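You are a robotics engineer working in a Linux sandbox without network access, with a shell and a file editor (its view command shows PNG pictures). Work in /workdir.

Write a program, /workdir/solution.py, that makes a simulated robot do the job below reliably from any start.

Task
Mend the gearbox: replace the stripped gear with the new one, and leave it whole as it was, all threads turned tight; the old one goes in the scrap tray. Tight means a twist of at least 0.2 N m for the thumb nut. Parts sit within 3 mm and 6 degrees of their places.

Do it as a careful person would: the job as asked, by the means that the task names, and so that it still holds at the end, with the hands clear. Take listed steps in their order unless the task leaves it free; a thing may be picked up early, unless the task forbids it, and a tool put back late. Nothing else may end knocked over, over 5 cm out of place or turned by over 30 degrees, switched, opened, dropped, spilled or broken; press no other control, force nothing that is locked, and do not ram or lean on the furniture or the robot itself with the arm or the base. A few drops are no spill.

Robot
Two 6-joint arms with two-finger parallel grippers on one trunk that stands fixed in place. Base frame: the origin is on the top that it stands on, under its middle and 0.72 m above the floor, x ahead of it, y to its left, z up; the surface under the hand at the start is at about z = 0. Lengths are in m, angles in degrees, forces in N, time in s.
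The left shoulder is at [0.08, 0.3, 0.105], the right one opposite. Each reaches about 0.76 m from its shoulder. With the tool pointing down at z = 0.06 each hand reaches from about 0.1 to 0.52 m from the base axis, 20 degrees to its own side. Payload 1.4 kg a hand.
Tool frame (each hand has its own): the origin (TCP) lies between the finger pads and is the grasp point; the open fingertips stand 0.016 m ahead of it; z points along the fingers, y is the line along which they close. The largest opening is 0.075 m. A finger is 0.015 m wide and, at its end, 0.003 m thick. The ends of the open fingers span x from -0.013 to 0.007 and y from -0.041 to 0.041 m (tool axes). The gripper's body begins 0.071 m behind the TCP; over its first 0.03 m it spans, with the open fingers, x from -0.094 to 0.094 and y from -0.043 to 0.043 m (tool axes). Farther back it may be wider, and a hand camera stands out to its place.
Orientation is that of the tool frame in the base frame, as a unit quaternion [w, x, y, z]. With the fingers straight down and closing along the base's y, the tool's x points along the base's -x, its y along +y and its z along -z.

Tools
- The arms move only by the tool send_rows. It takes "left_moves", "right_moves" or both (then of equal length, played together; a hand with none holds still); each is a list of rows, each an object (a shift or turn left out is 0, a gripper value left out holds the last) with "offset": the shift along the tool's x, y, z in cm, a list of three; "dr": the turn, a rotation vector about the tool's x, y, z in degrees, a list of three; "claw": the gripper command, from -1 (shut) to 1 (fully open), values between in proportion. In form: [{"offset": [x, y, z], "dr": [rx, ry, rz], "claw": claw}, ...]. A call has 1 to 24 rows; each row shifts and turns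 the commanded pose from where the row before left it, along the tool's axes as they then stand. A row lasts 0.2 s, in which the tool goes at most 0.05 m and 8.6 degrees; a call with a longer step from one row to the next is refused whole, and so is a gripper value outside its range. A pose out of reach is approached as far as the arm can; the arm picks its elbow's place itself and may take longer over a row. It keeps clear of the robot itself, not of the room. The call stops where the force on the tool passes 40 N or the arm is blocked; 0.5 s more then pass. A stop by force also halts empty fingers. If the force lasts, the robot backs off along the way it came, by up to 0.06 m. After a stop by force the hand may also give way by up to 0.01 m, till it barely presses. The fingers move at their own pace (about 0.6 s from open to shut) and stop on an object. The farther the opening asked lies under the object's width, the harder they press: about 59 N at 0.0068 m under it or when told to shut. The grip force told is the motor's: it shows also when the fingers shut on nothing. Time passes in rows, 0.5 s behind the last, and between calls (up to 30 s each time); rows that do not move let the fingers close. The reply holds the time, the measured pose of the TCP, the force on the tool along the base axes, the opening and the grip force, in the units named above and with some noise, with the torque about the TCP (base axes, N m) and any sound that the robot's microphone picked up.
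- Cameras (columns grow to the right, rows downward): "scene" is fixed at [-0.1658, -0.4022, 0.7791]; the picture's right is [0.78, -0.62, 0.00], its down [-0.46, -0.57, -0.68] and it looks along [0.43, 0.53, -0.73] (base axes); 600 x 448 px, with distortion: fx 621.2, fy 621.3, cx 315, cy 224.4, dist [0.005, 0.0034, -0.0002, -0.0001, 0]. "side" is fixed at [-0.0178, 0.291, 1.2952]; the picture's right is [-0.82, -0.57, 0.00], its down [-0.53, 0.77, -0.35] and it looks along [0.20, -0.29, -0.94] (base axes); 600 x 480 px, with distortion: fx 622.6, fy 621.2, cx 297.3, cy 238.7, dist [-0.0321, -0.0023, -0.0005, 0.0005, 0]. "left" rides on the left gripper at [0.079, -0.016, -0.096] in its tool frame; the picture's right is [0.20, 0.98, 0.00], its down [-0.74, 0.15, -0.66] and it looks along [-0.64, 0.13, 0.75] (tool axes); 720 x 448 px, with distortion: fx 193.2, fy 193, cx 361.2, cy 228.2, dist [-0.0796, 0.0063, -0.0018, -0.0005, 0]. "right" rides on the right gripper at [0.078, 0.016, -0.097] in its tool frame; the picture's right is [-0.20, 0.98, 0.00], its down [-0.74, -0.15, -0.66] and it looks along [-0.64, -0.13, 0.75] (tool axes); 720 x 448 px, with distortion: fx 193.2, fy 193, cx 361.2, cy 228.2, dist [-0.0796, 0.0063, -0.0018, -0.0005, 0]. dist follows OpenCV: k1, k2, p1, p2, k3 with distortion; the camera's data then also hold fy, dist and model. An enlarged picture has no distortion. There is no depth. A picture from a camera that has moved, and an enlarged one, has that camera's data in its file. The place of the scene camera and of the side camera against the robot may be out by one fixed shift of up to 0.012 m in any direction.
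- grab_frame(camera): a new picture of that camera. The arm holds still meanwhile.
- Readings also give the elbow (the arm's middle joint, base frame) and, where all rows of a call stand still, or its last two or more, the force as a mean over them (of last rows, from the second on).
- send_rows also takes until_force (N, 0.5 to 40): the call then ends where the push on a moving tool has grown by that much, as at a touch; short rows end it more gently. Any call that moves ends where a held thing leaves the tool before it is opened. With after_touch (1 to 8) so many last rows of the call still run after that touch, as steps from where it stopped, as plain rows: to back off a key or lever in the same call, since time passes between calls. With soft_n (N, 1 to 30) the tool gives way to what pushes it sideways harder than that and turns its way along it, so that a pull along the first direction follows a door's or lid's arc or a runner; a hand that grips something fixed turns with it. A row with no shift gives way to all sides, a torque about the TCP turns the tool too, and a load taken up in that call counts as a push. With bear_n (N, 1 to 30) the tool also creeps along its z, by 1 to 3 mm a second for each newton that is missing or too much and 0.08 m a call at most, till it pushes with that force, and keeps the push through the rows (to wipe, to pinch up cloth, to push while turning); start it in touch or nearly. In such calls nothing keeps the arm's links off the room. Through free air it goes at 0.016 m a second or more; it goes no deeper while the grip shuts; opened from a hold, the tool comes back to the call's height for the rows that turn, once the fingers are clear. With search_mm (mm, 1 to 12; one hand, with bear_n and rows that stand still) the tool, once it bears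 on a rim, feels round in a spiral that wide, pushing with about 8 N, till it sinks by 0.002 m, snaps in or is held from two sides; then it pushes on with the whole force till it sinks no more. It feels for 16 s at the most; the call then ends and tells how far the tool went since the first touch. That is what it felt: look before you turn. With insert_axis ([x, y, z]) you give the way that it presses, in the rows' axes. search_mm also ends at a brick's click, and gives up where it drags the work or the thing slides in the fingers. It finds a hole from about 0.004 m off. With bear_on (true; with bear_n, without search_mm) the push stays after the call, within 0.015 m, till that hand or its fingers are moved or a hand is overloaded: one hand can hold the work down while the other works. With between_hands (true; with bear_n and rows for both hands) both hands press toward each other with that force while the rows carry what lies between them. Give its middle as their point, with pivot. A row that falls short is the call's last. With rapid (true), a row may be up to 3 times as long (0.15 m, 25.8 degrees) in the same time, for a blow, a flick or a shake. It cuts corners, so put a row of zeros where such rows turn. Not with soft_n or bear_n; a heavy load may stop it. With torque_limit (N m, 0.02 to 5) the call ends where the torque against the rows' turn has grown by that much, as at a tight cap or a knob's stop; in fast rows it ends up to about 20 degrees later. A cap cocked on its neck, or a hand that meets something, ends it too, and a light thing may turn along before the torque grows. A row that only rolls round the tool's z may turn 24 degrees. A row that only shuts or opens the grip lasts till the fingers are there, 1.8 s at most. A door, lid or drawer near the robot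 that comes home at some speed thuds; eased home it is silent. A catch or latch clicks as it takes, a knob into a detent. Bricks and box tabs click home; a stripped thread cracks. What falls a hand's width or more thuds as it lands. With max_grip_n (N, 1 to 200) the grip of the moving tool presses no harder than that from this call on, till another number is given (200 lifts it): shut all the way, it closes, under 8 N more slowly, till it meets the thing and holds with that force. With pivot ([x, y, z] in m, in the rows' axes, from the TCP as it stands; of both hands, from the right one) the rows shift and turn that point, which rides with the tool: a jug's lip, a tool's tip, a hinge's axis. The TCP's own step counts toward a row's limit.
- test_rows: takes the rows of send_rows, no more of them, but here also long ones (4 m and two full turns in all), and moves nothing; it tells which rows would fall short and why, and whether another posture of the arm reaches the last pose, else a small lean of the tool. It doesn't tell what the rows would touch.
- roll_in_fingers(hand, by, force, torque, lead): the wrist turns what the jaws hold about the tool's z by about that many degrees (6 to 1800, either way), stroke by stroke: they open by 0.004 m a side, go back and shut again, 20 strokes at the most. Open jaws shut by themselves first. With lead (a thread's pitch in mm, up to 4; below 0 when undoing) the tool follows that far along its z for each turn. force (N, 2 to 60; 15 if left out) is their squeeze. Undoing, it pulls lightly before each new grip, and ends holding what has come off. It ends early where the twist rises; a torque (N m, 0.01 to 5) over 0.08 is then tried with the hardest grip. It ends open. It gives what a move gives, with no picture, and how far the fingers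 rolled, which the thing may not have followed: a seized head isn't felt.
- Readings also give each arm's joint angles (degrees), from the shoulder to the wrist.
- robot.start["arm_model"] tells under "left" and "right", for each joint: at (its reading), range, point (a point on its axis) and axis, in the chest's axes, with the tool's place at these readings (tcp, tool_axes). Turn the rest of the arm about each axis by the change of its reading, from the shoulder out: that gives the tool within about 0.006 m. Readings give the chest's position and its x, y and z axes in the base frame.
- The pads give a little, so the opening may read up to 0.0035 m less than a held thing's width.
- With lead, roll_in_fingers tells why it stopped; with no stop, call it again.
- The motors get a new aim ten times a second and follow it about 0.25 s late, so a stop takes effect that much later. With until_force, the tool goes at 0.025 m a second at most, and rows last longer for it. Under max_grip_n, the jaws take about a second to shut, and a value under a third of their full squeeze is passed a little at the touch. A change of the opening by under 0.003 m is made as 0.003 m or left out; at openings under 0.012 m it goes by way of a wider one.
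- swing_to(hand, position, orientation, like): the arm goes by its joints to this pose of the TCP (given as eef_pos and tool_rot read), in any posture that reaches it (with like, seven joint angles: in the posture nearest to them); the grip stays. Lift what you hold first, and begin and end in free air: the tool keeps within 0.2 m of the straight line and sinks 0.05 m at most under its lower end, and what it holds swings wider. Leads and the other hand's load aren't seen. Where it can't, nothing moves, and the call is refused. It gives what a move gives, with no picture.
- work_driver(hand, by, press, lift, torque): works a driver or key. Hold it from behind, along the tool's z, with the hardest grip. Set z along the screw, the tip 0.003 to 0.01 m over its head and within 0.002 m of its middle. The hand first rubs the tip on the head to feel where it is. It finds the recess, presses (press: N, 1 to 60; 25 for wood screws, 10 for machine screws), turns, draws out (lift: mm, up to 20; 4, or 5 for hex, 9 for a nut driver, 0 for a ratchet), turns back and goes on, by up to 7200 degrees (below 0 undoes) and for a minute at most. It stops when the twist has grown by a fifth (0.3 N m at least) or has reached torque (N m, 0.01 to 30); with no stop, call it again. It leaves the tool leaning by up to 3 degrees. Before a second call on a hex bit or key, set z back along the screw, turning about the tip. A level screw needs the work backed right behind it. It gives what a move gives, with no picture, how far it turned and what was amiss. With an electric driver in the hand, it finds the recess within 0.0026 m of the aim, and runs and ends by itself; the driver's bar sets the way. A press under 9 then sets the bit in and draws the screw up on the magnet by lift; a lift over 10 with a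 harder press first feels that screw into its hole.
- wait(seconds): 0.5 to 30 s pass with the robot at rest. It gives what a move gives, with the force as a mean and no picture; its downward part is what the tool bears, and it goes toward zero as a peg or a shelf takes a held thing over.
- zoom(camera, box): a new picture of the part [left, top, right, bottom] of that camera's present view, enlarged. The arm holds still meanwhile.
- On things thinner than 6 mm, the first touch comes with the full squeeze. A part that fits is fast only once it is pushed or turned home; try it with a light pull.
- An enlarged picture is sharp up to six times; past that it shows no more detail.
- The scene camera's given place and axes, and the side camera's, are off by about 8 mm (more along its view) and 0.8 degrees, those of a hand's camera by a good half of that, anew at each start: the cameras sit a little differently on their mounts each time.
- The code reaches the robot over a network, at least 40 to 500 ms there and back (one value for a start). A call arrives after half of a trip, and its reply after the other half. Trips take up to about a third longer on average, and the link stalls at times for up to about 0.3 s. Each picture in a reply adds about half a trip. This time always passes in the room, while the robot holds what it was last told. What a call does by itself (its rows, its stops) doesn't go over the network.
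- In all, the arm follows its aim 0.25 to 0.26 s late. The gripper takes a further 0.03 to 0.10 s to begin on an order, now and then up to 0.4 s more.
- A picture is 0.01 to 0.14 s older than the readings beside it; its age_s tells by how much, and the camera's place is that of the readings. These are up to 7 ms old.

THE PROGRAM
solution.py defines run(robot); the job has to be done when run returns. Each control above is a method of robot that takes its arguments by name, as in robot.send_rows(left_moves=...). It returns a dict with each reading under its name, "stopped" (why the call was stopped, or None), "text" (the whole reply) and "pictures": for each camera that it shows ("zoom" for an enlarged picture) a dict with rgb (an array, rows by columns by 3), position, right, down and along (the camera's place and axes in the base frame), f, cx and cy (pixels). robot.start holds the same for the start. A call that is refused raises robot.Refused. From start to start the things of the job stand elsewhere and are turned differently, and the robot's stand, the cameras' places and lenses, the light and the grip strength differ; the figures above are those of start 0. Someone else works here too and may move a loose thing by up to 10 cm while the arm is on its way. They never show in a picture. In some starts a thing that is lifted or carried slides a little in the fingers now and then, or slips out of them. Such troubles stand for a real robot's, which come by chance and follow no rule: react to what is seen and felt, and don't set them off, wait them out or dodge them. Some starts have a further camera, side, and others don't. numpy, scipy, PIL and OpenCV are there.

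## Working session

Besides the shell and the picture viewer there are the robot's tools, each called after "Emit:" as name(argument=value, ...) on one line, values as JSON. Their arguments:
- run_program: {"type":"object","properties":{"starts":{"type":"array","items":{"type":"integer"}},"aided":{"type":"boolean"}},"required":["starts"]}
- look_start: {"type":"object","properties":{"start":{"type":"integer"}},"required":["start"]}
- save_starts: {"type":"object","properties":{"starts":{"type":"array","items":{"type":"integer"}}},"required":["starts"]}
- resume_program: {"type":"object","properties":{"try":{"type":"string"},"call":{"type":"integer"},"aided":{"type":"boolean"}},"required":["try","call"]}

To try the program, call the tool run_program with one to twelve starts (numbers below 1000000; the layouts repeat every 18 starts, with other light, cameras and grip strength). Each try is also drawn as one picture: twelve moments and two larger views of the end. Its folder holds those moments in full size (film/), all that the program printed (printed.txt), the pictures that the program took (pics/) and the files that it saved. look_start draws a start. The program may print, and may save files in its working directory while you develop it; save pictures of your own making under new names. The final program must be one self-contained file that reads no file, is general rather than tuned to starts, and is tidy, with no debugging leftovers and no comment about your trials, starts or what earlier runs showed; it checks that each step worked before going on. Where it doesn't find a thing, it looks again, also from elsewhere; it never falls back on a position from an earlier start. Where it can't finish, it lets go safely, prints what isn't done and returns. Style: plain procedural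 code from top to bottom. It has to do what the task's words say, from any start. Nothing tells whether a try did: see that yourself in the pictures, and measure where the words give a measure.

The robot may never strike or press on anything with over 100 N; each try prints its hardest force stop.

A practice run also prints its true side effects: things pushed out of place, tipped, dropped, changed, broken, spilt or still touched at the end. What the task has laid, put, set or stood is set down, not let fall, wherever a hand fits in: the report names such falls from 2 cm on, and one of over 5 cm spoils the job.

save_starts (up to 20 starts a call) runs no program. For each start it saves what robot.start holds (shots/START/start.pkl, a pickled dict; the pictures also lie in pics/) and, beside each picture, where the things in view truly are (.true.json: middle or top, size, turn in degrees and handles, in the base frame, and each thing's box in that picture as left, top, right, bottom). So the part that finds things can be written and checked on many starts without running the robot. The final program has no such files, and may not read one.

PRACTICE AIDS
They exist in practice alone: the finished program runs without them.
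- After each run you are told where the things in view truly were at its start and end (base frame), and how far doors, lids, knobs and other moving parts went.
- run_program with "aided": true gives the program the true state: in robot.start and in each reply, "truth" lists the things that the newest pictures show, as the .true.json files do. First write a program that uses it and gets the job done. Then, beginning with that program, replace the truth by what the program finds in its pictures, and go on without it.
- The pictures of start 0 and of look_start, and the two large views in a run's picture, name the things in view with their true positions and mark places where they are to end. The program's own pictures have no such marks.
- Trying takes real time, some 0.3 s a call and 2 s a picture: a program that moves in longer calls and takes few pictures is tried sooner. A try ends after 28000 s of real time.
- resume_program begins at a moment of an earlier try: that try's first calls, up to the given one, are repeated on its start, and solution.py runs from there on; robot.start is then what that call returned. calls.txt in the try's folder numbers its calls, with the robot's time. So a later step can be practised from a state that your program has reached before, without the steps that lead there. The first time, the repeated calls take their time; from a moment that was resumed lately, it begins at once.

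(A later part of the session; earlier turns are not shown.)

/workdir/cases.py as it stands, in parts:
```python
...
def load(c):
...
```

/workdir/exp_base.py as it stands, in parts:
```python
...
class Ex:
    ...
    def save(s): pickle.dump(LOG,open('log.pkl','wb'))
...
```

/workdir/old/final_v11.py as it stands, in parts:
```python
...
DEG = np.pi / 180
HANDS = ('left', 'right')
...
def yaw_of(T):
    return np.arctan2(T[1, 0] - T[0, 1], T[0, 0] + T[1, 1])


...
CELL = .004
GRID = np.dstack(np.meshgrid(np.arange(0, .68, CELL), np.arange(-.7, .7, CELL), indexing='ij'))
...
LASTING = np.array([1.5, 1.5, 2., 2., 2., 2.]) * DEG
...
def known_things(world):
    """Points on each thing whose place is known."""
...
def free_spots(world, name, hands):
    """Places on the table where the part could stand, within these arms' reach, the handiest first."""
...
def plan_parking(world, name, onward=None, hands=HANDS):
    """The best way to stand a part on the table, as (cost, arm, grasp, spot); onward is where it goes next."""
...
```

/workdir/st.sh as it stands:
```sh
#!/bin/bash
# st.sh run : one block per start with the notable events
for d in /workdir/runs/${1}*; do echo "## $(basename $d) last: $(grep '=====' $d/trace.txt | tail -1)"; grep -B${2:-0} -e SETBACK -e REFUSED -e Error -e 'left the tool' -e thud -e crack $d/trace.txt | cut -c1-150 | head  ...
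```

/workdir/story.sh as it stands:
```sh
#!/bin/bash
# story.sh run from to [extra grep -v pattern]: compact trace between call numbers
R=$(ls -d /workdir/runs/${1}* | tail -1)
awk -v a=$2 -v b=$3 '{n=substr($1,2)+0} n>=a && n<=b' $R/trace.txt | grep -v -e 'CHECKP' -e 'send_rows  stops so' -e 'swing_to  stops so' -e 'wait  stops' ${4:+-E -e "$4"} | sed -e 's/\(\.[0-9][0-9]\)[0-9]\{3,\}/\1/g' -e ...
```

Emit:
run_program(starts=[303,304,305,306,307,308,309,310], aided=true)

```text
start 303: the program ran to its end; ended at 661 s after 350 calls; force stops 0; side effects: none; picture: runs/056_start303/film.png
truly, at the start (base frame, m): gearbox base middle [0.303, 0.208, 0.038], turned -50.0 degrees; output gear middle [0.342, 0.162, 0.054], turned -50.0 degrees; gear middle [0.297, -0.03, 0.016], turned 21.0 degrees; blue gear middle [0.287, 0.227, 0.04], turned -50.0 degrees; pillar middle [0.23, 0.293, 0.035], turned -50.0 degrees; pillar middle [0.375, 0.123, 0.035], turned -50.0 degrees; gearbox cover middle [0.303, 0.208, 0.063], turned -50.0 degrees; thumb nut middle [0.23, 0.293, 0.07], turned -50.0 degrees; thumb nut middle [0.375, 0.123, 0.07], turned -50.0 degrees; winch motor middle [0.259, 0.259, 0.082], turned -50.0 degrees; spool middle [0.342, 0.162, 0.088], turned -50.0 degrees; stripped gear middle [0.314, 0.195, 0.03], turned -50.0 degrees; scrap tray top [0.274, 0.56, 0.004], turned -87.0 degrees; leaflet middle [0.556, 0.152, 0.133], turned -94.0 degrees; scrap tray middle [0.274, 0.56, 0.015], turned -87.0 degrees
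truly, at the end (base frame, m): gearbox base middle [0.303, 0.208, 0.038], turned -50.0 degrees; output gear middle [0.342, 0.162, 0.054], turned -50.0 degrees; spacer middle [0.287, 0.227, 0.019], turned -50.0 degrees; gear middle [0.297, -0.03, 0.016], turned 21.0 degrees; blue gear middle [0.287, 0.227, 0.04], turned -50.0 degrees; spacer middle [0.314, 0.195, 0.05], turned -50.0 degrees; pillar middle [0.23, 0.293, 0.035], turned -50.0 degrees; pillar middle [0.375, 0.123, 0.035], turned -50.0 degrees; gearbox cover middle [0.303, 0.208, 0.063], turned -50.0 degrees; shaft collar middle [0.342, 0.162, 0.068], turned -50.0 degrees; thumb nut middle [0.23, 0.293, 0.07], turned -50.0 degrees; thumb nut middle [0.375, 0.123, 0.07], turned -50.0 degrees; winch motor middle [0.259, 0.259, 0.082], turned -50.0 degrees; spool middle [0.342, 0.162, 0.088], turned -50.0 degrees; stripped gear middle [0.314, 0.195, 0.03], turned -50.0 degrees; scrap tray top [0.274, 0.56, 0.004], turned -87.0 degrees
Stopped: no hand can take the spool to a free place. Not done: spool to the table, motor to the table, collar to the table, nut by the motor to the table, nut by the spool to the table, cover to the table, spacer to the table, blue gear to the table, stripped gear to the tray, new gear to the box, blue gear to the box, spacer to the box, cover to the box, nut by the motor to the box, nut by the spool to the box, collar to the box, motor to the box, spool to the box.

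start 304: the program ran to its end; ended at 1443 s after 936 calls; force stops 0; side effects: none; picture: runs/056_start304/film.png
truly, at the start (base frame, m): gearbox base middle [0.259, 0.069, 0.038], turned -55.0 degrees; output gear middle [0.294, 0.02, 0.054], turned -55.0 degrees; gear middle [0.378, -0.297, 0.016], turned -47.0 degrees; blue gear middle [0.245, 0.089, 0.04], turned -55.0 degrees; pillar middle [0.195, 0.161, 0.035], turned -55.0 degrees; pillar middle [0.324, -0.023, 0.035], turned -55.0 degrees; gearbox cover middle [0.259, 0.069, 0.063], turned -55.0 degrees; thumb nut middle [0.195, 0.161, 0.07], turned -55.0 degrees; thumb nut middle [0.324, -0.023, 0.07], turned -55.0 degrees; winch motor middle [0.221, 0.124, 0.082], turned -55.0 degrees; spool middle [0.294, 0.02, 0.088], turned -55.0 degrees; stripped gear middle [0.27, 0.054, 0.03], turned -55.0 degrees; scrap tray top [0.324, 0.36, 0.004], turned -87.0 degrees; scrap tray middle [0.324, 0.36, 0.015], turned -87.0 degrees; leaflet middle [0.548, 0.081, 0.133], turned -93.0 degrees
truly, at the end (base frame, m): gearbox base middle [0.257, 0.069, 0.038], turned -55.0 degrees; output gear middle [0.292, 0.019, 0.054], turned -51.0 degrees; gear middle [0.268, 0.055, 0.03], turned -101.0 degrees; blue gear middle [0.243, 0.089, 0.04], turned -55.0 degrees; spacer middle [0.268, 0.055, 0.05], turned -56.0 degrees; pillar middle [0.193, 0.16, 0.035], turned -55.0 degrees; pillar middle [0.322, -0.023, 0.035], turned -55.0 degrees; gearbox cover middle [0.258, 0.068, 0.063], turned -55.0 degrees; thumb nut middle [0.193, 0.16, 0.07], turned 166.0 degrees; thumb nut middle [0.322, -0.023, 0.07], turned 150.0 degrees; winch motor middle [0.219, 0.123, 0.082], turned -55.0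 degrees; spool middle [0.292, 0.019, 0.088], turned -51.0 degrees; stripped gear middle [0.325, 0.362, 0.02], turned 145.0 degrees; scrap tray top [0.324, 0.36, 0.004], turned -87.0 degrees; scrap tray middle [0.324, 0.36, 0.015], turned -87.0 degrees
The gearbox is mended, and the stripped gear lies in the scrap tray.

start 305: the program ran to its end; ended at 1490 s after 1003 calls; force stops 0; side effects: none; picture: runs/056_start305/film.png
truly, at the start (base frame, m): gearbox base middle [0.313, 0.288, 0.038], turned -128.0 degrees; output gear middle [0.276, 0.24, 0.054], turned -128.0 degrees; spacer middle [0.328, 0.307, 0.019], turned -128.0 degrees; gear middle [0.253, -0.063, 0.016], turned -104.0 degrees; blue gear middle [0.328, 0.307, 0.04], turned -128.0 degrees; pillar middle [0.381, 0.376, 0.035], turned -128.0 degrees; pillar middle [0.244, 0.199, 0.035], turned -128.0 degrees; gearbox cover middle [0.313, 0.288, 0.063], turned -128.0 degrees; shaft collar middle [0.276, 0.24, 0.068], turned -128.0 degrees; thumb nut middle [0.381, 0.376, 0.07], turned -128.0 degrees; thumb nut middle [0.244, 0.199, 0.07], turned -128.0 degrees; winch motor middle [0.354, 0.341, 0.082], turned -128.0 degrees; spool middle [0.276, 0.24, 0.088], turned -128.0 degrees; stripped gear middle [0.302, 0.273, 0.03], turned -128.0 degrees; scrap tray top [0.274, 0.51, 0.004], turned -87.0 degrees; leaflet middle [0.559, 0.081, 0.133], turned -93.0 degrees
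truly, at the end (base frame, m): gearbox base middle [0.308, 0.288, 0.038], turned -128.0 degrees; output gear middle [0.27, 0.241, 0.054], turned -124.0 degrees; spacer middle [0.323, 0.307, 0.019], turned -129.0 degrees; gear middle [0.297, 0.274, 0.03], turned 126.0 degrees; blue gear middle [0.323, 0.307, 0.04], turned -130.0 degrees; spacer middle [0.297, 0.274, 0.05], turned -129.0 degrees; pillar middle [0.377, 0.376, 0.035], turned -129.0 degrees; pillar middle [0.238, 0.2, 0.035], turned -129.0 degrees; gearbox cover middle [0.307, 0.287, 0.063], turned -129.0 degrees; shaft collar middle [0.27, 0.24, 0.068], turned -128.0 degrees; thumb nut middle [0.377, 0.375, 0.07], turned -162.0 degrees; thumb nut middle [0.238, 0.2, 0.07], turned -20.0 degrees; winch motor middle [0.349, 0.34, 0.082], turned -128.0 degrees; spool middle [0.27, 0.241, 0.088], turned -124.0 degrees; stripped gear middle [0.275, 0.508, 0.02], turned 97.0 degrees; scrap tray top [0.274, 0.51, 0.004], turned -87.0 degrees
The gearbox is mended, and the stripped gear lies in the scrap tray.

start 306: the program ran to its end; ended at 1666 s after 1057 calls; force stops 0; side effects: none; picture: runs/056_start306/film.png
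truly, at the start (base frame, m): gearbox base middle [0.399, -0.011, 0.038], turned -88.0 degrees; output gear middle [0.401, -0.071, 0.054], turned -88.0 degrees; gear middle [0.239, -0.177, 0.016], turned -100.0 degrees; blue gear middle [0.398, 0.014, 0.04], turned -88.0 degrees; pillar middle [0.395, 0.101, 0.035], turned -88.0 degrees; pillar middle [0.402, -0.123, 0.035], turned -88.0 degrees; gearbox cover middle [0.399, -0.011, 0.063], turned -88.0 degrees; shaft collar middle [0.401, -0.071, 0.068], turned -88.0 degrees; thumb nut middle [0.395, 0.101, 0.07], turned -88.0 degrees; thumb nut middle [0.402, -0.123, 0.07], turned -88.0 degrees; winch motor middle [0.396, 0.056, 0.082], turned -88.0 degrees; spool middle [0.401, -0.071, 0.088], turned -88.0 degrees; stripped gear middle [0.399, -0.029, 0.03], turned -88.0 degrees; scrap tray top [0.239, 0.153, 0.004], turned 137.0 degrees; scrap tray middle [0.239, 0.153, 0.015], turned 137.0 degrees; leaflet middle [0.587, -0.15, 0.133], turned -95.0 degrees
truly, at the end (base frame, m): gearbox base middle [0.402, -0.011, 0.038], turned -90.0 degrees; output gear middle [0.402, -0.072, 0.054], turned -87.0 degrees; gear middle [0.402, -0.029, 0.03], turned 140.0 degrees; blue gear middle [0.401, 0.013, 0.04], turned -90.0 degrees; pillar middle [0.4, 0.101, 0.035], turned -90.0 degrees; pillar middle [0.402, -0.123, 0.035], turned -90.0 degrees; gearbox cover middle [0.401, -0.012, 0.063], turned -90.0 degrees; shaft collar middle [0.402, -0.071, 0.068], turned -89.0 degrees; thumb nut middle [0.401, 0.101, 0.07], turned -169.0 degrees; thumb nut middle [0.402, -0.123, 0.07], turned 165.0 degrees; winch motor middle [0.401, 0.055, 0.082], turned -90.0 degrees; spool middle [0.402, -0.072, 0.088], turned -88.0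 degrees; stripped gear middle [0.238, 0.151, 0.02], turned 78.0 degrees; scrap tray top [0.239, 0.153, 0.004], turned 137.0 degrees; scrap tray middle [0.239, 0.153, 0.015], turned 137.0 degrees
The gearbox is mended, and the stripped gear lies in the scrap tray.

start 307: the program ran to its end; ended at 1556 s after 1183 calls; force stops 0; side effects: none; picture: runs/056_start307/film.png
truly, at the start (base frame, m): gearbox base middle [0.235, 0.218, 0.038], turned -129.0 degrees; output gear middle [0.197, 0.171, 0.054], turned -129.0 degrees; gear middle [0.325, -0.007, 0.016], turned -3.0 degrees; blue gear middle [0.25, 0.238, 0.04], turned -129.0 degrees; pillar middle [0.165, 0.131, 0.035], turned -129.0 degrees; gearbox cover middle [0.235, 0.218, 0.063], turned -129.0 degrees; thumb nut middle [0.305, 0.306, 0.07], turned -129.0 degrees; thumb nut middle [0.165, 0.131, 0.07], turned -129.0 degrees; winch motor middle [0.277, 0.271, 0.082], turned -129.0 degrees; spool middle [0.197, 0.171, 0.088], turned -129.0 degrees; stripped gear middle [0.224, 0.204, 0.03], turned -129.0 degrees; scrap tray top [0.274, 0.51, 0.004], turned -87.0 degrees; leaflet middle [0.52, 0.267, 0.133], turned -84.0 degrees; scrap tray middle [0.274, 0.51, 0.015], turned -87.0 degrees
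truly, at the end (base frame, m): gearbox base middle [0.231, 0.222, 0.038], turned -127.0 degrees; output gear middle [0.195, 0.174, 0.054], turned -124.0 degrees; spacer middle [0.246, 0.242, 0.019], turned -127.0 degrees; gear middle [0.221, 0.208, 0.03], turned -76.0 degrees; blue gear middle [0.246, 0.242, 0.04], turned -127.0 degrees; spacer middle [0.221, 0.208, 0.05], turned -121.0 degrees; pillar middle [0.298, 0.312, 0.035], turned -127.0 degrees; pillar middle [0.164, 0.133, 0.035], turned -127.0 degrees; gearbox cover middle [0.231, 0.222, 0.063], turned -127.0 degrees; shaft collar middle [0.195, 0.174, 0.068], turned -126.0 degrees; thumb nut middle [0.298, 0.312, 0.07], turned 12.0 degrees; thumb nut middle [0.164, 0.133, 0.07], turned -110.0 degrees; winch motor middle [0.271, 0.275, 0.082], turned -128.0 degrees; spool middle [0.195, 0.174, 0.088], turned -124.0 degrees; stripped gear middle [0.272, 0.514, 0.02], turned 47.0 degrees; scrap tray top [0.274, 0.51, 0.004], turned -87.0 degrees
The gearbox is mended, and the stripped gear lies in the scrap tray.

start 308: the program ran to its end; ended at 1604 s after 1034 calls; force stops 0; side effects: none; picture: runs/056_start308/film.png
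truly, at the start (base frame, m): gearbox base middle [0.183, 0.05, 0.038], turned -92.0 degrees; output gear middle [0.181, -0.01, 0.054], turned -92.0 degrees; gear middle [0.385, -0.149, 0.016], turned -153.0 degrees; blue gear middle [0.184, 0.075, 0.04], turned -92.0 degrees; pillar middle [0.188, 0.162, 0.035], turned -92.0 degrees; gearbox cover middle [0.183, 0.05, 0.063], turned -92.0 degrees; thumb nut middle [0.188, 0.162, 0.07], turned -92.0 degrees; thumb nut middle [0.179, -0.062, 0.07], turned -92.0 degrees; winch motor middle [0.186, 0.117, 0.082], turned -92.0 degrees; spool middle [0.181, -0.01, 0.088], turned -92.0 degrees; stripped gear middle [0.182, 0.033, 0.03], turned -92.0 degrees; scrap tray top [0.379, 0.045, 0.004], turned -138.0 degrees; scrap tray middle [0.379, 0.045, 0.015], turned -138.0 degrees; leaflet middle [0.6, -0.103, 0.133], turned -95.0 degrees
truly, at the end (base frame, m): gearbox base middle [0.188, 0.05, 0.038], turned -94.0 degrees; output gear middle [0.183, -0.01, 0.054], turned -94.0 degrees; gear middle [0.187, 0.032, 0.03], turned -69.0 degrees; blue gear middle [0.19, 0.075, 0.04], turned -95.0 degrees; spacer middle [0.187, 0.032, 0.05], turned -94.0 degrees; pillar middle [0.196, 0.162, 0.035], turned -95.0 degrees; gearbox cover middle [0.188, 0.05, 0.063], turned -95.0 degrees; thumb nut middle [0.197, 0.162, 0.07], turned -170.0 degrees; thumb nut middle [0.179, -0.062, 0.07], turned -166.0 degrees; winch motor middle [0.193, 0.116, 0.082], turned -94.0 degrees; spool middle [0.183, -0.01, 0.088], turned -94.0 degrees; stripped gear middle [0.398, 0.036, 0.02], turned 88.0 degrees; scrap tray top [0.398, 0.032, 0.004], turned -130.0 degrees
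The gearbox is mended, and the stripped gear lies in the scrap tray.

start 309: the program ran to its end; ended at 1763 s after 973 calls; force stops 0; side effects: none; picture: runs/056_start309/film.png
truly, at the start (base frame, m): gearbox base middle [0.248, -0.05, 0.038], turned -108.0 degrees; output gear middle [0.229, -0.108, 0.054], turned -108.0 degrees; gear middle [0.331, -0.246, 0.016], turned 177.0 degrees; blue gear middle [0.256, -0.027, 0.04], turned -108.0 degrees; pillar middle [0.284, 0.056, 0.035], turned -108.0 degrees; pillar middle [0.213, -0.157, 0.035], turned -108.0 degrees; gearbox cover middle [0.248, -0.05, 0.063], turned -108.0 degrees; shaft collar middle [0.229, -0.108, 0.068], turned -108.0 degrees; thumb nut middle [0.284, 0.056, 0.07], turned -108.0 degrees; thumb nut middle [0.213, -0.157, 0.07], turned -108.0 degrees; winch motor middle [0.27, 0.013, 0.082], turned -108.0 degrees; spool middle [0.229, -0.108, 0.088], turned -108.0 degrees; stripped gear middle [0.243, -0.067, 0.03], turned -108.0 degrees; scrap tray top [0.324, 0.26, 0.004], turned -87.0 degrees; scrap tray middle [0.324, 0.26, 0.015], turned -87.0 degrees; leaflet middle [0.574, -0.05, 0.133], turned -86.0 degrees
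truly, at the end (base frame, m): gearbox base middle [0.248, -0.05, 0.038], turned -112.0 degrees; output gear middle [0.226, -0.105, 0.054], turned -114.0 degrees; gear middle [0.241, -0.066, 0.03], turned -102.0 degrees; blue gear middle [0.257, -0.027, 0.04], turned -112.0 degrees; pillar middle [0.206, -0.154, 0.035], turned -112.0 degrees; gearbox cover middle [0.248, -0.05, 0.063], turned -112.0 degrees; shaft collar middle [0.225, -0.105, 0.068], turned -112.0 degrees; thumb nut middle [0.289, 0.054, 0.07], turned -30.0 degrees; thumb nut middle [0.206, -0.154, 0.07], turned -97.0 degrees; winch motor middle [0.273, 0.012, 0.082], turned -111.0 degrees; spool middle [0.226, -0.105, 0.088], turned -114.0 degrees; stripped gear middle [0.325, 0.263, 0.02], turned 115.0 degrees; scrap tray top [0.324, 0.26, 0.004], turned -87.0 degrees; scrap tray middle [0.324, 0.26, 0.015], turned -87.0 degrees
The gearbox is mended, and the stripped gear lies in the scrap tray.

start 310: the program ran to its end; ended at 1393 s after 953 calls; force stops 0; side effects: none; picture: runs/056_start310/film.png
truly, at the start (base frame, m): gearbox base middle [0.316, -0.17, 0.038], turned -76.0 degrees; output gear middle [0.331, -0.228, 0.054], turned -76.0 degrees; gear middle [0.176, -0.063, 0.016], turned 59.0 degrees; blue gear middle [0.31, -0.146, 0.04], turned -76.0 degrees; pillar middle [0.289, -0.061, 0.035], turned -76.0 degrees; gearbox cover middle [0.316, -0.17, 0.063], turned -76.0 degrees; thumb nut middle [0.289, -0.061, 0.07], turned -76.0 degrees; thumb nut middle [0.344, -0.279, 0.07], turned -76.0 degrees; winch motor middle [0.3, -0.105, 0.082], turned -76.0 degrees; spool middle [0.331, -0.228, 0.088], turned -76.0 degrees; stripped gear middle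 [0.321, -0.187, 0.03], turned -76.0 degrees; scrap tray top [0.324, 0.16, 0.004], turned -87.0 degrees; scrap tray middle [0.324, 0.16, 0.015], turned -87.0 degrees; leaflet middle [0.515, -0.109, 0.133], turned -93.0 degrees
truly, at the end (base frame, m): gearbox base middle [0.316, -0.17, 0.038], turned -75.0 degrees; output gear middle [0.331, -0.229, 0.054], turned -75.0 degrees; gear middle [0.32, -0.188, 0.03], turned -17.0 degrees; blue gear middle [0.31, -0.146, 0.04], turned -75.0 degrees; pillar middle [0.287, -0.062, 0.035], turned -75.0 degrees; pillar middle [0.345, -0.279, 0.035], turned -75.0 degrees; gearbox cover middle [0.316, -0.171, 0.063], turned -75.0 degrees; thumb nut middle [0.287, -0.062, 0.07], turned 90.0 degrees; thumb nut middle [0.345, -0.279, 0.07], turned -132.0 degrees; winch motor middle [0.299, -0.106, 0.082], turned -74.0 degrees; spool middle [0.331, -0.229, 0.088], turned -75.0 degrees; stripped gear middle [0.326, 0.163, 0.02], turned 123.0 degrees; scrap tray top [0.324, 0.16, 0.004], turned -87.0 degrees; scrap tray middle [0.324, 0.16, 0.015], turned -87.0 degrees; leaflet middle [0.515, -0.109, 0.133], turned -93.0 degrees
The gearbox is mended, and the stripped gear lies in the scrap tray.
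```

```bash
cd /workdir && python3 final.py >/dev/null; cmp solution.py old/final_v11.py; ./st.sh 056 0 6; python3 t22.py 056 | awk '{print $1,$2,$(NF-3),$(NF-2),$(NF-1),$NF}'
```

```text
## 056_start303 last: [60 103s] ===== spool table
[60 103s] SETBACK no hand can take the spool to a free place
--
[82 170s] SETBACK no hand can take the spool to a free place
--
[104 210s] SETBACK no hand can take the spool to a free place
--
## 056_start304 last: [883 1364s] ===== spool box
## 056_start305 last: [960 1428s] ===== spool box
## 056_start306 last: [1008 1590s] ===== spool box
[319 559s] send_rows stopped in row 9 (right hand): the held thing left the tool; the commanded pose is now the measured one stopped in row 9 (right h
[319 559s] SETBACK the nut by the spool has left the fingers
## 056_start307 last: [1135 1489s] ===== spool box
## 056_start308 last: [989 1532s] ===== spool box
[219 365s] send_rows stopped in row 10 (left hand): the held thing left the tool; the commanded pose is now the measured one stopped in row 10 (left h
[219 365s] SETBACK the nut by the motor has left the fingers
--
[240 397s] SETBACK the fingers have not closed on the nut by the motor
--
[257 421s] SETBACK the left hand does not get to the nut by the motor
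## 056_start309 last: [919 1656s] ===== spool box
[447 828s] SETBACK the new gear is not where it was
## 056_start310 last: [913 1342s] ===== spool box
[847 1247s] SETBACK the motor is not seen in the fingers
--
[856 1262s] SETBACK something is under the motor
--
[864 1272s] SETBACK something is under the motor
--
304 motor 24@4b-1 32@7b-1 39@10b-1 40@12b-1
304 spool 29 34@0 35@3 47@5
305 motor 37 31@0 43@3 45@5
305 spool 31@6 37@9 35@10 47@12
306 motor 35@14 39@16 33@17 33@17
306 spool 28@5 33@8 34@10 43@13
307 motor 36@3 27@5 35@8 44@11
307 spool 20@0 26@3 40@5 49@8
308 motor 23@10 33@12 34@14 47@16
308 spool 35@5 36@8 40@9b-1 47@12b-1
309 motor 20 32@0 32@2 49@4b-1
309 spool 30@0 35@3 35@5 45@7
310 motor 28@11 31@13 37@16 42@19
310 spool 30@2 35@5 36@5 48@7
```

```bash
cd /workdir; ./story.sh 056_start303 0 85 | head -50; cat > t41.py <<'EOF'
import sys,pickle,numpy as np
exec(open('/workdir/old/final_v11.py').read())
w=pickle.load(open('/workdir/runs/056_start303/ck60.pkl','rb'))
np.set_printoptions(precision=3,suppress=True)
print('box',w['state'][24:],'tray',w['tray'][:3,3],'leaflet',w['leaflet'][:3,3],yaw_of(w['leaflet'])/DEG, 'kept',w['kept for cover'])
print('gear',w['parts']['new gear']['T'][:3,3], w['free'].mean())
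for h in HANDS:
    print(h,w['arms'][h]['offset']/DEG,len(free_spots(w,'spool',[h])))
print(plan_parking(w,'spool')[0])
from PIL import Image
im=np.dstack([w['free']*200]*3).astype(np.uint8)
for n,p in known_things(w).items():
    i=np.round((p[:,:2]-GRID[0,0])/CELL).astype(int).clip(0,np.array(im.shape[:2])-1); im[i[:,0],i[:,1]]=(255,0,0)
Image.fromarray(im[::-1,::-1]).resize((1050,510),0).save('v/m.png')
EOF
python3 t41.py
```

```text
[6] fit locate_camera p4 share 0.91 good 135 [-1.5 1.26 2.85 0.25 0.3 -0.17]
[6] fit locate_camera p6 share 0.80 good 107 [-1.15 1.19 2.59 0.12 0.25 -0.01]
[6] fit locate_camera p4 share 0.91 good 135 [ 0. 0. 0. 0.25 0.3 -0.17]
[6] fit locate_camera p6 share 0.81 good 107 [ 0.34 -0.07 -0.25 0.12 0.26 -0.01]
[12] fit locate_camera p10 share 0.92 good 135 [-5.78 3.64 -0.77 -0.33 0.02 -0.05]
[12] fit locate_camera p12 share 0.78 good 115 [-5.59 3.64 -0.7 -0.33 0.01 -0.1 ]
[12] fit locate_camera p10 share 0.92 good 135 [-0. -0. 0. -0.33 0.02 -0.05]
[12] fit locate_camera p12 share 0.78 good 115 [ 0.18 0. 0.07 -0.33 0.01 -0.1 ]
[13] travel 27.45 [ 200. -400. 180.]
[15] travel 47.17 [240. 380. 200.]
[18] travel 15.73 [220. 150. 200.]
[21] travel 25.26 [240. 270. 200.]
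[24] travel 9.62 [200. 400. 180.]
[26] travel 19.18 [ 240. -380. 200.]
[29] travel 15.60 [ 220. -150. 200.]
[32] travel 25.27 [ 240. -270. 200.]
[34] search gearbox p17 0.55 [300. 208.] 310
[34] search gearbox p20 0.59 [296. 204.] 310
[34] search gearbox p23 0.52 [300. 204.] 310
[34] search gearbox p31 0.70 [312. 220.] 315
[34] search gearbox p34 0.47 [316. 192.] 315
[35] travel 9.62 [ 200. -400. 180.]
[38] search gearbox p38 0.50 [300. 200.] 310
[38] fit spot_box p38 share 0.71 good 829 [ 3.28 -19.72 -0.96 -1.24 -0.38 -4.78]
[38] fit spot_box p38 share 0.71 good 829 [-2.61 2.68 -0.98 -1.22 -0.43 0.22]
[39] fit look_at_box p39 share 0.71 good 850 [-0.06 0.7 0.13 0.25 -0.09 0.07]
[42] fit look_at_box p42 share 0.79 good 883 [ 0.17 1.61 0.03 0.22 -0.08 0.3 ]
[45] fit look_at_box p45 share 0.78 good 761 [ 0.39 0.13 0.47 0.1 -0.02 -0.22]
[46] travel 26.83 [200. 400. 180.]
[49] search gearbox p49 0.58 [340. 248.] 300
[49] fit spot_box p49 share 0.61 good 743 [ 1.17 11.17 18.05 2.37 0.3 -2.32]
[49] fit spot_box p49 share 0.54 good 635 [ 12.88 -29.56 15.27 3.78 -1.72 0.91]
[49] fit spot_box p49 share 0.69 good 297 [-13.18 -9.48 14.89 -6.7 -15.66 2.77]
[50] fit look_at_box p50 share 0.56 good 313 [-21.54 -4.89 2.16 2.65 0.47 1.26]
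[50] fit look_at_box p50 share 0.59 good 402 [-36.81 -8.73 3. 1.26 1.02 7.95]
[50] fit look_at_box p50 share 0.57 good 375 [-0.65 0. 0.03 -0.32 0.01 6.05]
[53] fit look_at_box p53 share 0.24 good 293 [ 6.46 0.58 -1.19 1.6 -0.85 0.18]
[53] fit look_at_box p53 share 0.27 good 331 [ 9.21 15.13 1. 1. -0.44 4.14]
[53] fit look_at_box p53 share 0.27 good 360 [-32.35 -5.47 -7.73 -1.12 -2.62 5.93]
[53] fit look_at_box p53 share 0.28 good 369 [-66.81 -5.41 -10.95 1.91 0.28 5.92]
[53] search gearbox p52 0.54 [444. 276.] 355
[53] fit spot_box p52 share 0.49 good 624 [-12.24 55.94 20.64 3.94 1.66 -7.34]
[53] fit spot_box p52 share 0.50 good 801 [ 20.53 53.06 -8.08 7.68 -6.95 -22.55]
[53] fit spot_box p52 share 0.37 good 646 [-10.01 10.04 -5.96 -2.41 1.1 8.23]
[54] fit look_at_box p54 share 0.26 good 330 [-0.14 2.72 -0.5 -1.88 -0.69 0.48]
[54] fit look_at_box p54 share 0.33 good 423 [-88.56 -6.82 -1.09 -1.76 0.22 5.46]
[54] fit look_at_box p54 share 0.36 good 461 [-49.07 -11.32 -12.26 -2.09 -0.07 5.95]
[54] fit look_at_box p54 share 0.38 good 462 [-80.93 -6.91 -3.47 1.97 4.87 4.64]
[55] fit look_at_box p55 share 0.28 good 442 [-0.95 -3.6 1.25 0.35 -0.56 -2.71]
[55] fit look_at_box p55 share 0.71 good 1080 [ 6.93 -14.45 6.44 4.88 -5.91 -15.27]
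box [ 0.587  0.143 -1.403] tray [0.272 0.552 0.   ] leaflet [0.46  0.152 0.   ] -92.0 kept [[-0.     1.     0.     0.336]
 [-1.    -0.     0.     0.176]
 [ 0.     0.     1.     0.   ]
 [ 0.     0.     0.     1.   ]]
gear [ 0.296 -0.028  0.   ] 0.6482521008403361
left [-0.085 -0.346  0.186  0.207  0.942  0.173] 8
right [  0.087 -10.517  28.2   -30.828  22.619  18.274] 8
1115.0811456957815
```

View /workdir/v/m.png

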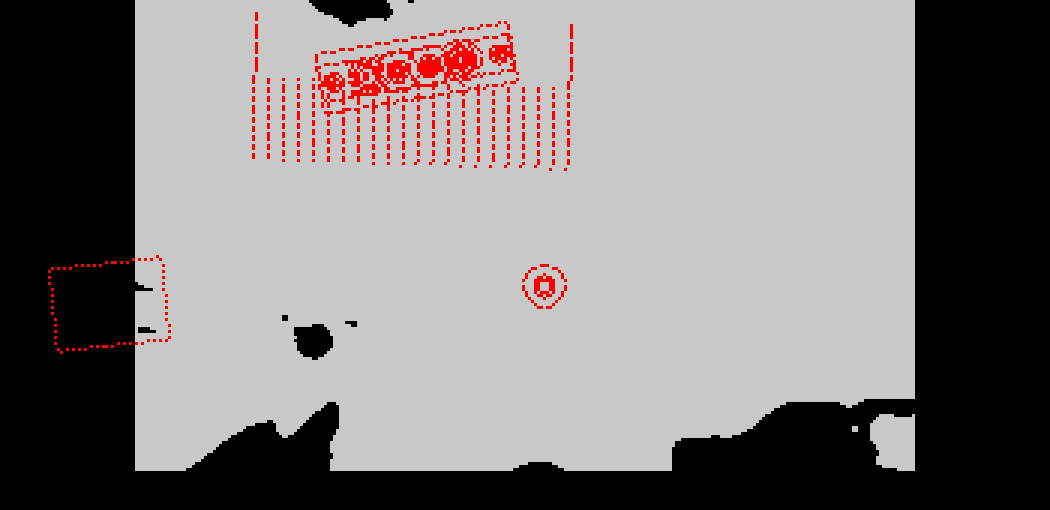

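```bash
cd /workdir && cat show.py; python3 show.py 056_start303 49 50 52 55; ls -t v | head -3; ./story.sh 056_start303 55 62 | head
```

```text
"""show.py run n... : overlays of logged fits (with the current models)"""
import sys,glob,pickle
exec(''.join(open(f).read() for f in sorted(glob.glob('/workdir/src/*.py'))))
from PIL import Image
np.set_printoptions(precision=2,suppress=True,linewidth=200)
UNIT=np.array([1000]*3+[1/DEG]*3)
def rundir(r): return glob.glob('/workdir/runs/%s*'%r)[0]
def fits(r):
    d=rundir(r); out=[]
    for e in pickle.load(open(d+'/log.pkl','rb')):
        if 'fit' in e: e['dir']=d; out.append(e)
    return out
def getpic(e):
    p=dict(e['pic']); p['rgb']=np.array(Image.open(e['dir']+'/'+p['file'])); return p
def shape_of(e):
    if 'shape' in e: return e['shape']
    if ':' in e['fit']:
        k=KINDS[e['fit'].split(':')[1]]; return k['body']+k['detail']
    s=list(BASE)
    for n in e['inbox']: s+=seated(KINDS[n]['body'],KINDS[n]['seat'])
    return s
def overlay(pic,items,others=[],k=1,gamma=1):
    im=cv2.resize(pic['rgb'],None,fx=k,fy=k,interpolation=cv2.INTER_CUBIC).copy()
    im=(255*(im/255.)**gamma).astype(np.uint8)
    for (shape,T),c in zip(items,[(255,0,255),(0,255,255),(255,255,0),(0,255,0)]*3):
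        for u in seen_edges(pic,shape,T,others)[1]: cv2.circle(im,tuple(np.round(((u+.5)*k-.5)*16).astype(int).tolist()),14,c,-1,cv2.LINE_AA,4)
    return im
def sheet(ims,cols,fn='/workdir/v/m.png',scale=1):
    W=max(i.shape[1] for i in ims);H=max(i.shape[0] for i in ims); rows=(len(ims)+cols-1)//cols
    M=np.zeros((H*rows,W*cols,3),np.uint8)
    for k,i in enumerate(ims): M[(k//cols)*H:(k//cols)*H+i.shape[0],(k%cols)*W:(k%cols)*W+i.shape[1]]=i
    if scale!=1: M=cv2.resize(M,None,fx=scale,fy=scale,interpolation=cv2.INTER_AREA)
    Image.fromarray(M).save(fn)
def rectify(pic,T,mode,x,half,lo,hi,k=10,z=0,grid=5):
    """T part->camera. mode 'side': plane through axis facing the camera; 'top': plane z"""
    eye=inv(T)[:3,3]; a=np.arctan2(eye[1],eye[0]-x*MM); s=np.array([-np.sin(a),np.cos(a),0])
    U,V=np.meshgrid((np.arange(2*half*k)+.5)/k-half,hi-(np.arange((hi-lo)*k)+.5)/k)
    P=(np.array([x,0,0])+U[...,None]*s+V[...,None]*np.array([0,0,1.])) if mode=='side' else np.dstack([U+x,V,0*U+z])
    uv=project(pic,apply(T,P*MM)).astype(np.float32)
    im=cv2.remap(pic['rgb'],uv[...,0],uv[...,1],cv2.INTER_CUBIC)
    im=(255*(im/255.)**.65).astype(np.uint8); g=im.copy()
    for v in range(int(np.ceil(lo/grid))*grid,hi,grid):
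        cv2.line(g,(0,(hi-v)*k),(2*half*k,(hi-v)*k),(0,255,255),1); cv2.putText(im,str(v),(0,(hi-v)*k-1),0,.4,(255,0,255),1);cv2.putText(g,str(v),(0,(hi-v)*k-1),0,.4,(255,0,255),1)
    for u in range(-(half//grid)*grid,half,grid):
        cv2.line(g,((u+half)*k,0),((u+half)*k,(hi-lo)*k),(0,255,255) if u else (255,0,0),1)
    return cv2.addWeighted(im,.75,g,.25,0)
if __name__=='__main__':
    F=fits(sys.argv[1]); ims=[]
    for n in sys.argv[2:]:
        es=[e for e in F if e['pic']['n']==int(n)]
        if es:
            last={e['fit']:e for e in es}
            ims.append(overlay(getpic(es[0]),[(shape_of(e),e['T']) for e in last.values()],gamma=.8))
        else: ims.append(np.array(Image.open(rundir(sys.argv[1])+'/p%04d.png'%int(n))))
        cv2.putText(ims[-1],n,(3,14),0,.5,(255,255,255),1)
    sheet(ims,2 if len(ims)>1 else 1)
m.png
plan6.png
plan0.png
[55] fit look_at_box p55 share 0.28 good 442 [-0.95 -3.6 1.25 0.35 -0.56 -2.71]
[55] fit look_at_box p55 share 0.71 good 1080 [ 6.93 -14.45 6.44 4.88 -5.91 -15.27]
[58] fit look_at_box p58 share 0.19 good 320 [ 0.18 -0.76 6.91 -1.29 -0.28 0.66]
[58] fit look_at_box p58 share 0.27 good 484 [-32.16 31.83 12.45 -4.22 -2.7 2.13]
[58] fit look_at_box p58 share 0.27 good 493 [ 0.65 7.68 -0.15 -0.25 -0.21 0.24]
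[58] search gearbox p57 0.54 [664. 224.] 295
[58] fit spot_box p57 share 0.41 good 762 [13.74 6.57 14.49 -5.57 -2. 0.39]
[58] fit spot_box p57 share 0.45 good 813 [ -4.1 3.76 -10.87 -3.87 -0.02 -4.26]
[59] fit look_at_box p59 share 0.24 good 423 [ 0.83 -0.47 0.48 0.68 -0.53 -2.21]
[59] fit look_at_box p59 share 0.25 good 453 [ 41.87 -53.48 10.16 -2.95 -0.22 8.16]
```

View /workdir/v/m.png

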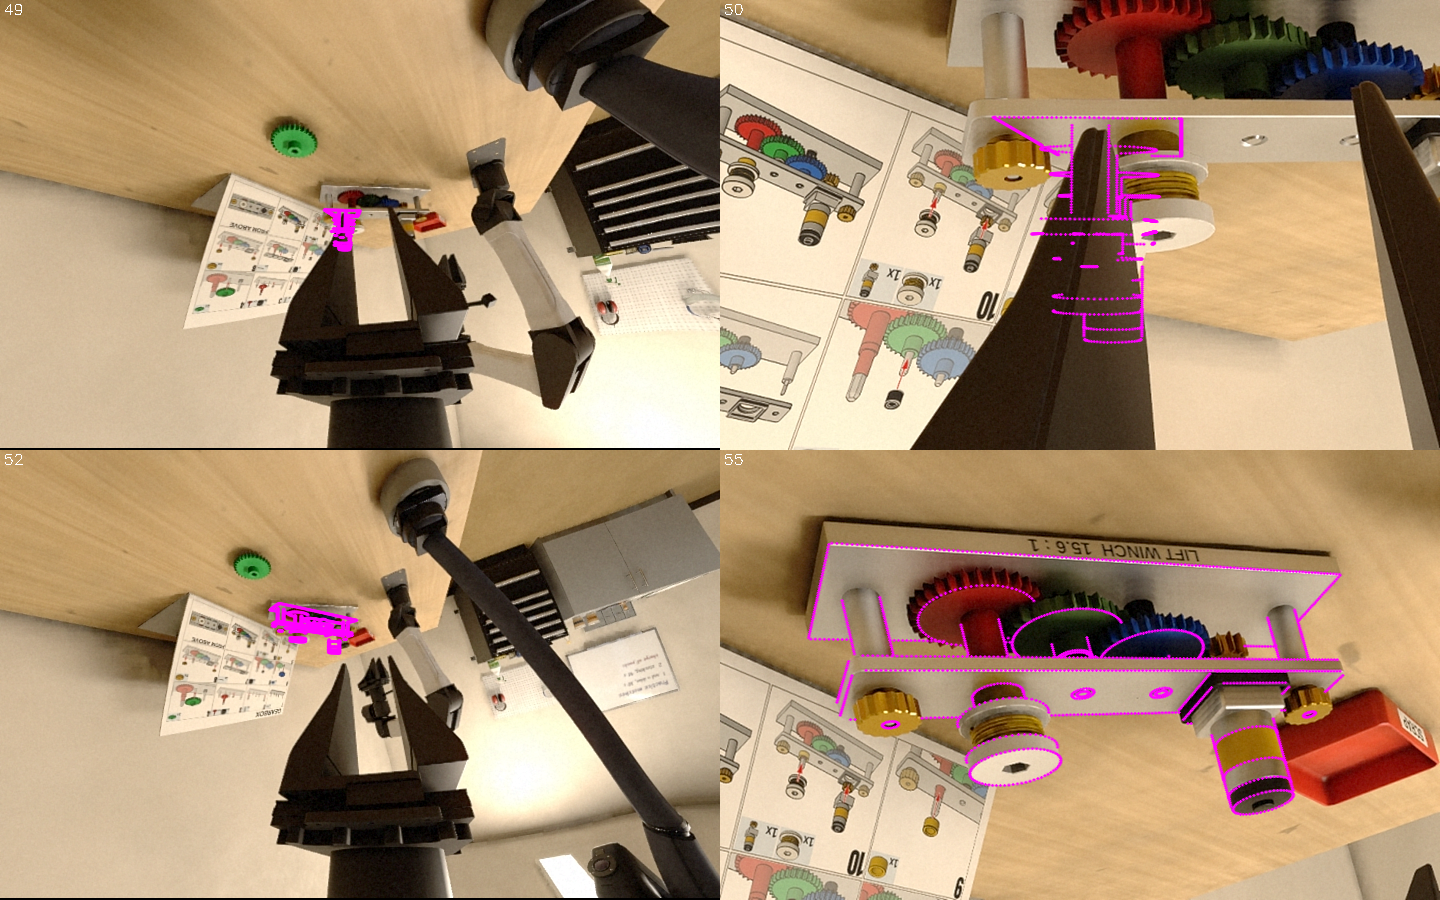

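```bash
cd /workdir && cat > t42.py <<'EOF'
import sys,glob,pickle,numpy as np
exec(open('/workdir/old/final_v11.py').read())
np.set_printoptions(precision=1,suppress=True,linewidth=200)
L=pickle.load(open('/workdir/runs/056_start303/log.pkl','rb'))
last=None
for e in L:
    if 'fit' in e and 'box' in e['fit'] and 48<e['n']<62 and e['n']!=last:
        last=e['n']; print(e['n'],e['arms']['right']['offset']/DEG,e['box'][:2,3]*1000,round(yaw_of(e['box'])/DEG))
out=[]
for d in sorted(glob.glob('/workdir/runs/0[45]*')):
    try: L=pickle.load(open(d+'/log.pkl','rb'))
    except Exception: continue
    F=[e for e in L if 'fit' in e and e.get('arms')]
    if not F: continue
    m=max(((a['offset']/LASTING)**2).sum() for e in F for a in e['arms'].values())
    # jumps of the offsets from one fit to the next
    j=max([(((b['arms'][h]['offset']-a['arms'][h]['offset'])/LASTING)**2).sum() for a,b in zip(F,F[1:]) for h in HANDS]+[0])
    out.append((m,j,d[-12:]))
print(len(out))
for m,j,d in sorted(out)[-10:]: print('%.1f %.1f %s'%(m,j,d))
print(np.percentile([m for m,_,_ in out],[25,50,75,90]))
EOF
python3 t42.py; grep -n "def spot_box" -A14 src/fa_find.py; grep -n "def learn_from_box" -A24 src/*.py | cut -d- -f3- | head -30; grep -n "def look_at_box" -A32 src/*.py | grep -n -e say -e learn
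```

```text
49 [0. 0. 0. 0. 0. 0.] [301.5 211.4] -49
50 [0. 0. 0. 0. 0. 0.] [301.5 211.4] -49
53 [  0.    1.1  32.8 -44.9   4.6  -6.9] [518.2 349.5] -123
54 [  0.    1.1  32.8 -44.9   4.6  -6.9] [518.2 349.5] -123
55 [  0.    1.1  32.8 -44.9   4.6  -6.9] [518.2 349.5] -123
58 [  0.1 -10.5  28.2 -30.8  22.6  18.3] [586.9 143. ] -80
59 [  0.1 -10.5  28.2 -30.8  22.6  18.3] [586.9 143. ] -80
60 [  0.1 -10.5  28.2 -30.8  22.6  18.3] [586.9 143. ] -80
67
9.0 7.9 051_start284
9.2 0.2 048_start260
9.9 7.1 055_start300
10.3 7.2 049_start264
11.1 7.1 051_start282
11.2 6.1 050_start278
12.9 5.9 055_start296
16.0 5.9 047_start260
21.0 16.5 044_start232
791.4 791.4 056_start303
[ 4.4  6.3  7.8 10. ]
82:def spot_box(world, arm, view):
83-    """Tells whether the gearbox is made out in a view that the arm has just taken."""
84-    camera = view_pose(view)
85-    fits = [find_shape(view['pic'], box_shape(world), [inv(camera) @ T], view['hiding'], [.05] * 3 + [.1] * 3, .09)
86-            for T in [box_pose(world)] + search(world, [view], 'gearbox', .47)[:2]]
87-    for fit in sorted(fits, key=lambda fit: -fit['score'])[:2]:
88-        if look_at_box(world, arm, guess=camera @ fit['T']):
89-            world['gearbox'] = 'found'
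90-            return True
91-    return False
92-
93-
94-def find_box(world):
95-    box_may_have_moved(world, .03)
96-    for arm in look_around(world, box_pose(world)[:3, 3]):
src/e_arm.py:116:def learn_from_box(world, arm, q, fit):
    """Updates the filter with the gearbox's pose as the arm's camera saw it from joint readings q."""
    def expected(state):
        slot = arm['slot']
        camera = tool_at(arm, q + state[slot:slot + 6] + state[slot + 6:slot + 12]) @ arm['mount']
        return untwist(inv(fit['T']) @ inv(camera) @ shift(*state[24:26], 0, state[26]))

    noise = np.linalg.inv(fit['info'] + np.eye(6)) * 2 + np.diag([1e-4] * 3 + [1e-3] * 3) ** 2
    start, state = world['state'], world['state']
    for _ in range(2):
        error = expected(state)
        H = np.stack([(expected(state + v) - error) / 1e-5 for v in np.eye(27) * 1e-5], 1)
        surprise = -error - H @ (start - state)
        if surprise @ np.linalg.solve(H @ world['doubt'] @ H.T + noise, surprise) > 40:
            box_may_have_moved(world, np.linalg.norm(surprise[:3]) + .1 * abs(surprise[5]))
        gain = world['doubt'] @ H.T @ np.linalg.inv(H @ world['doubt'] @ H.T + noise)
        state = start + gain @ surprise
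    doubt = world['doubt'] - gain @ H @ world['doubt']
    set_state(world, state, (doubt + doubt.T) / 2)


# ---------------------------------------------------------------- moving

def call(world, name, **arguments):
    reply = getattr(world['robot'], name)(**arguments)
25:src/e_arm.py-391-    learn_from_box(world, arm, arm['q'], fit)
```

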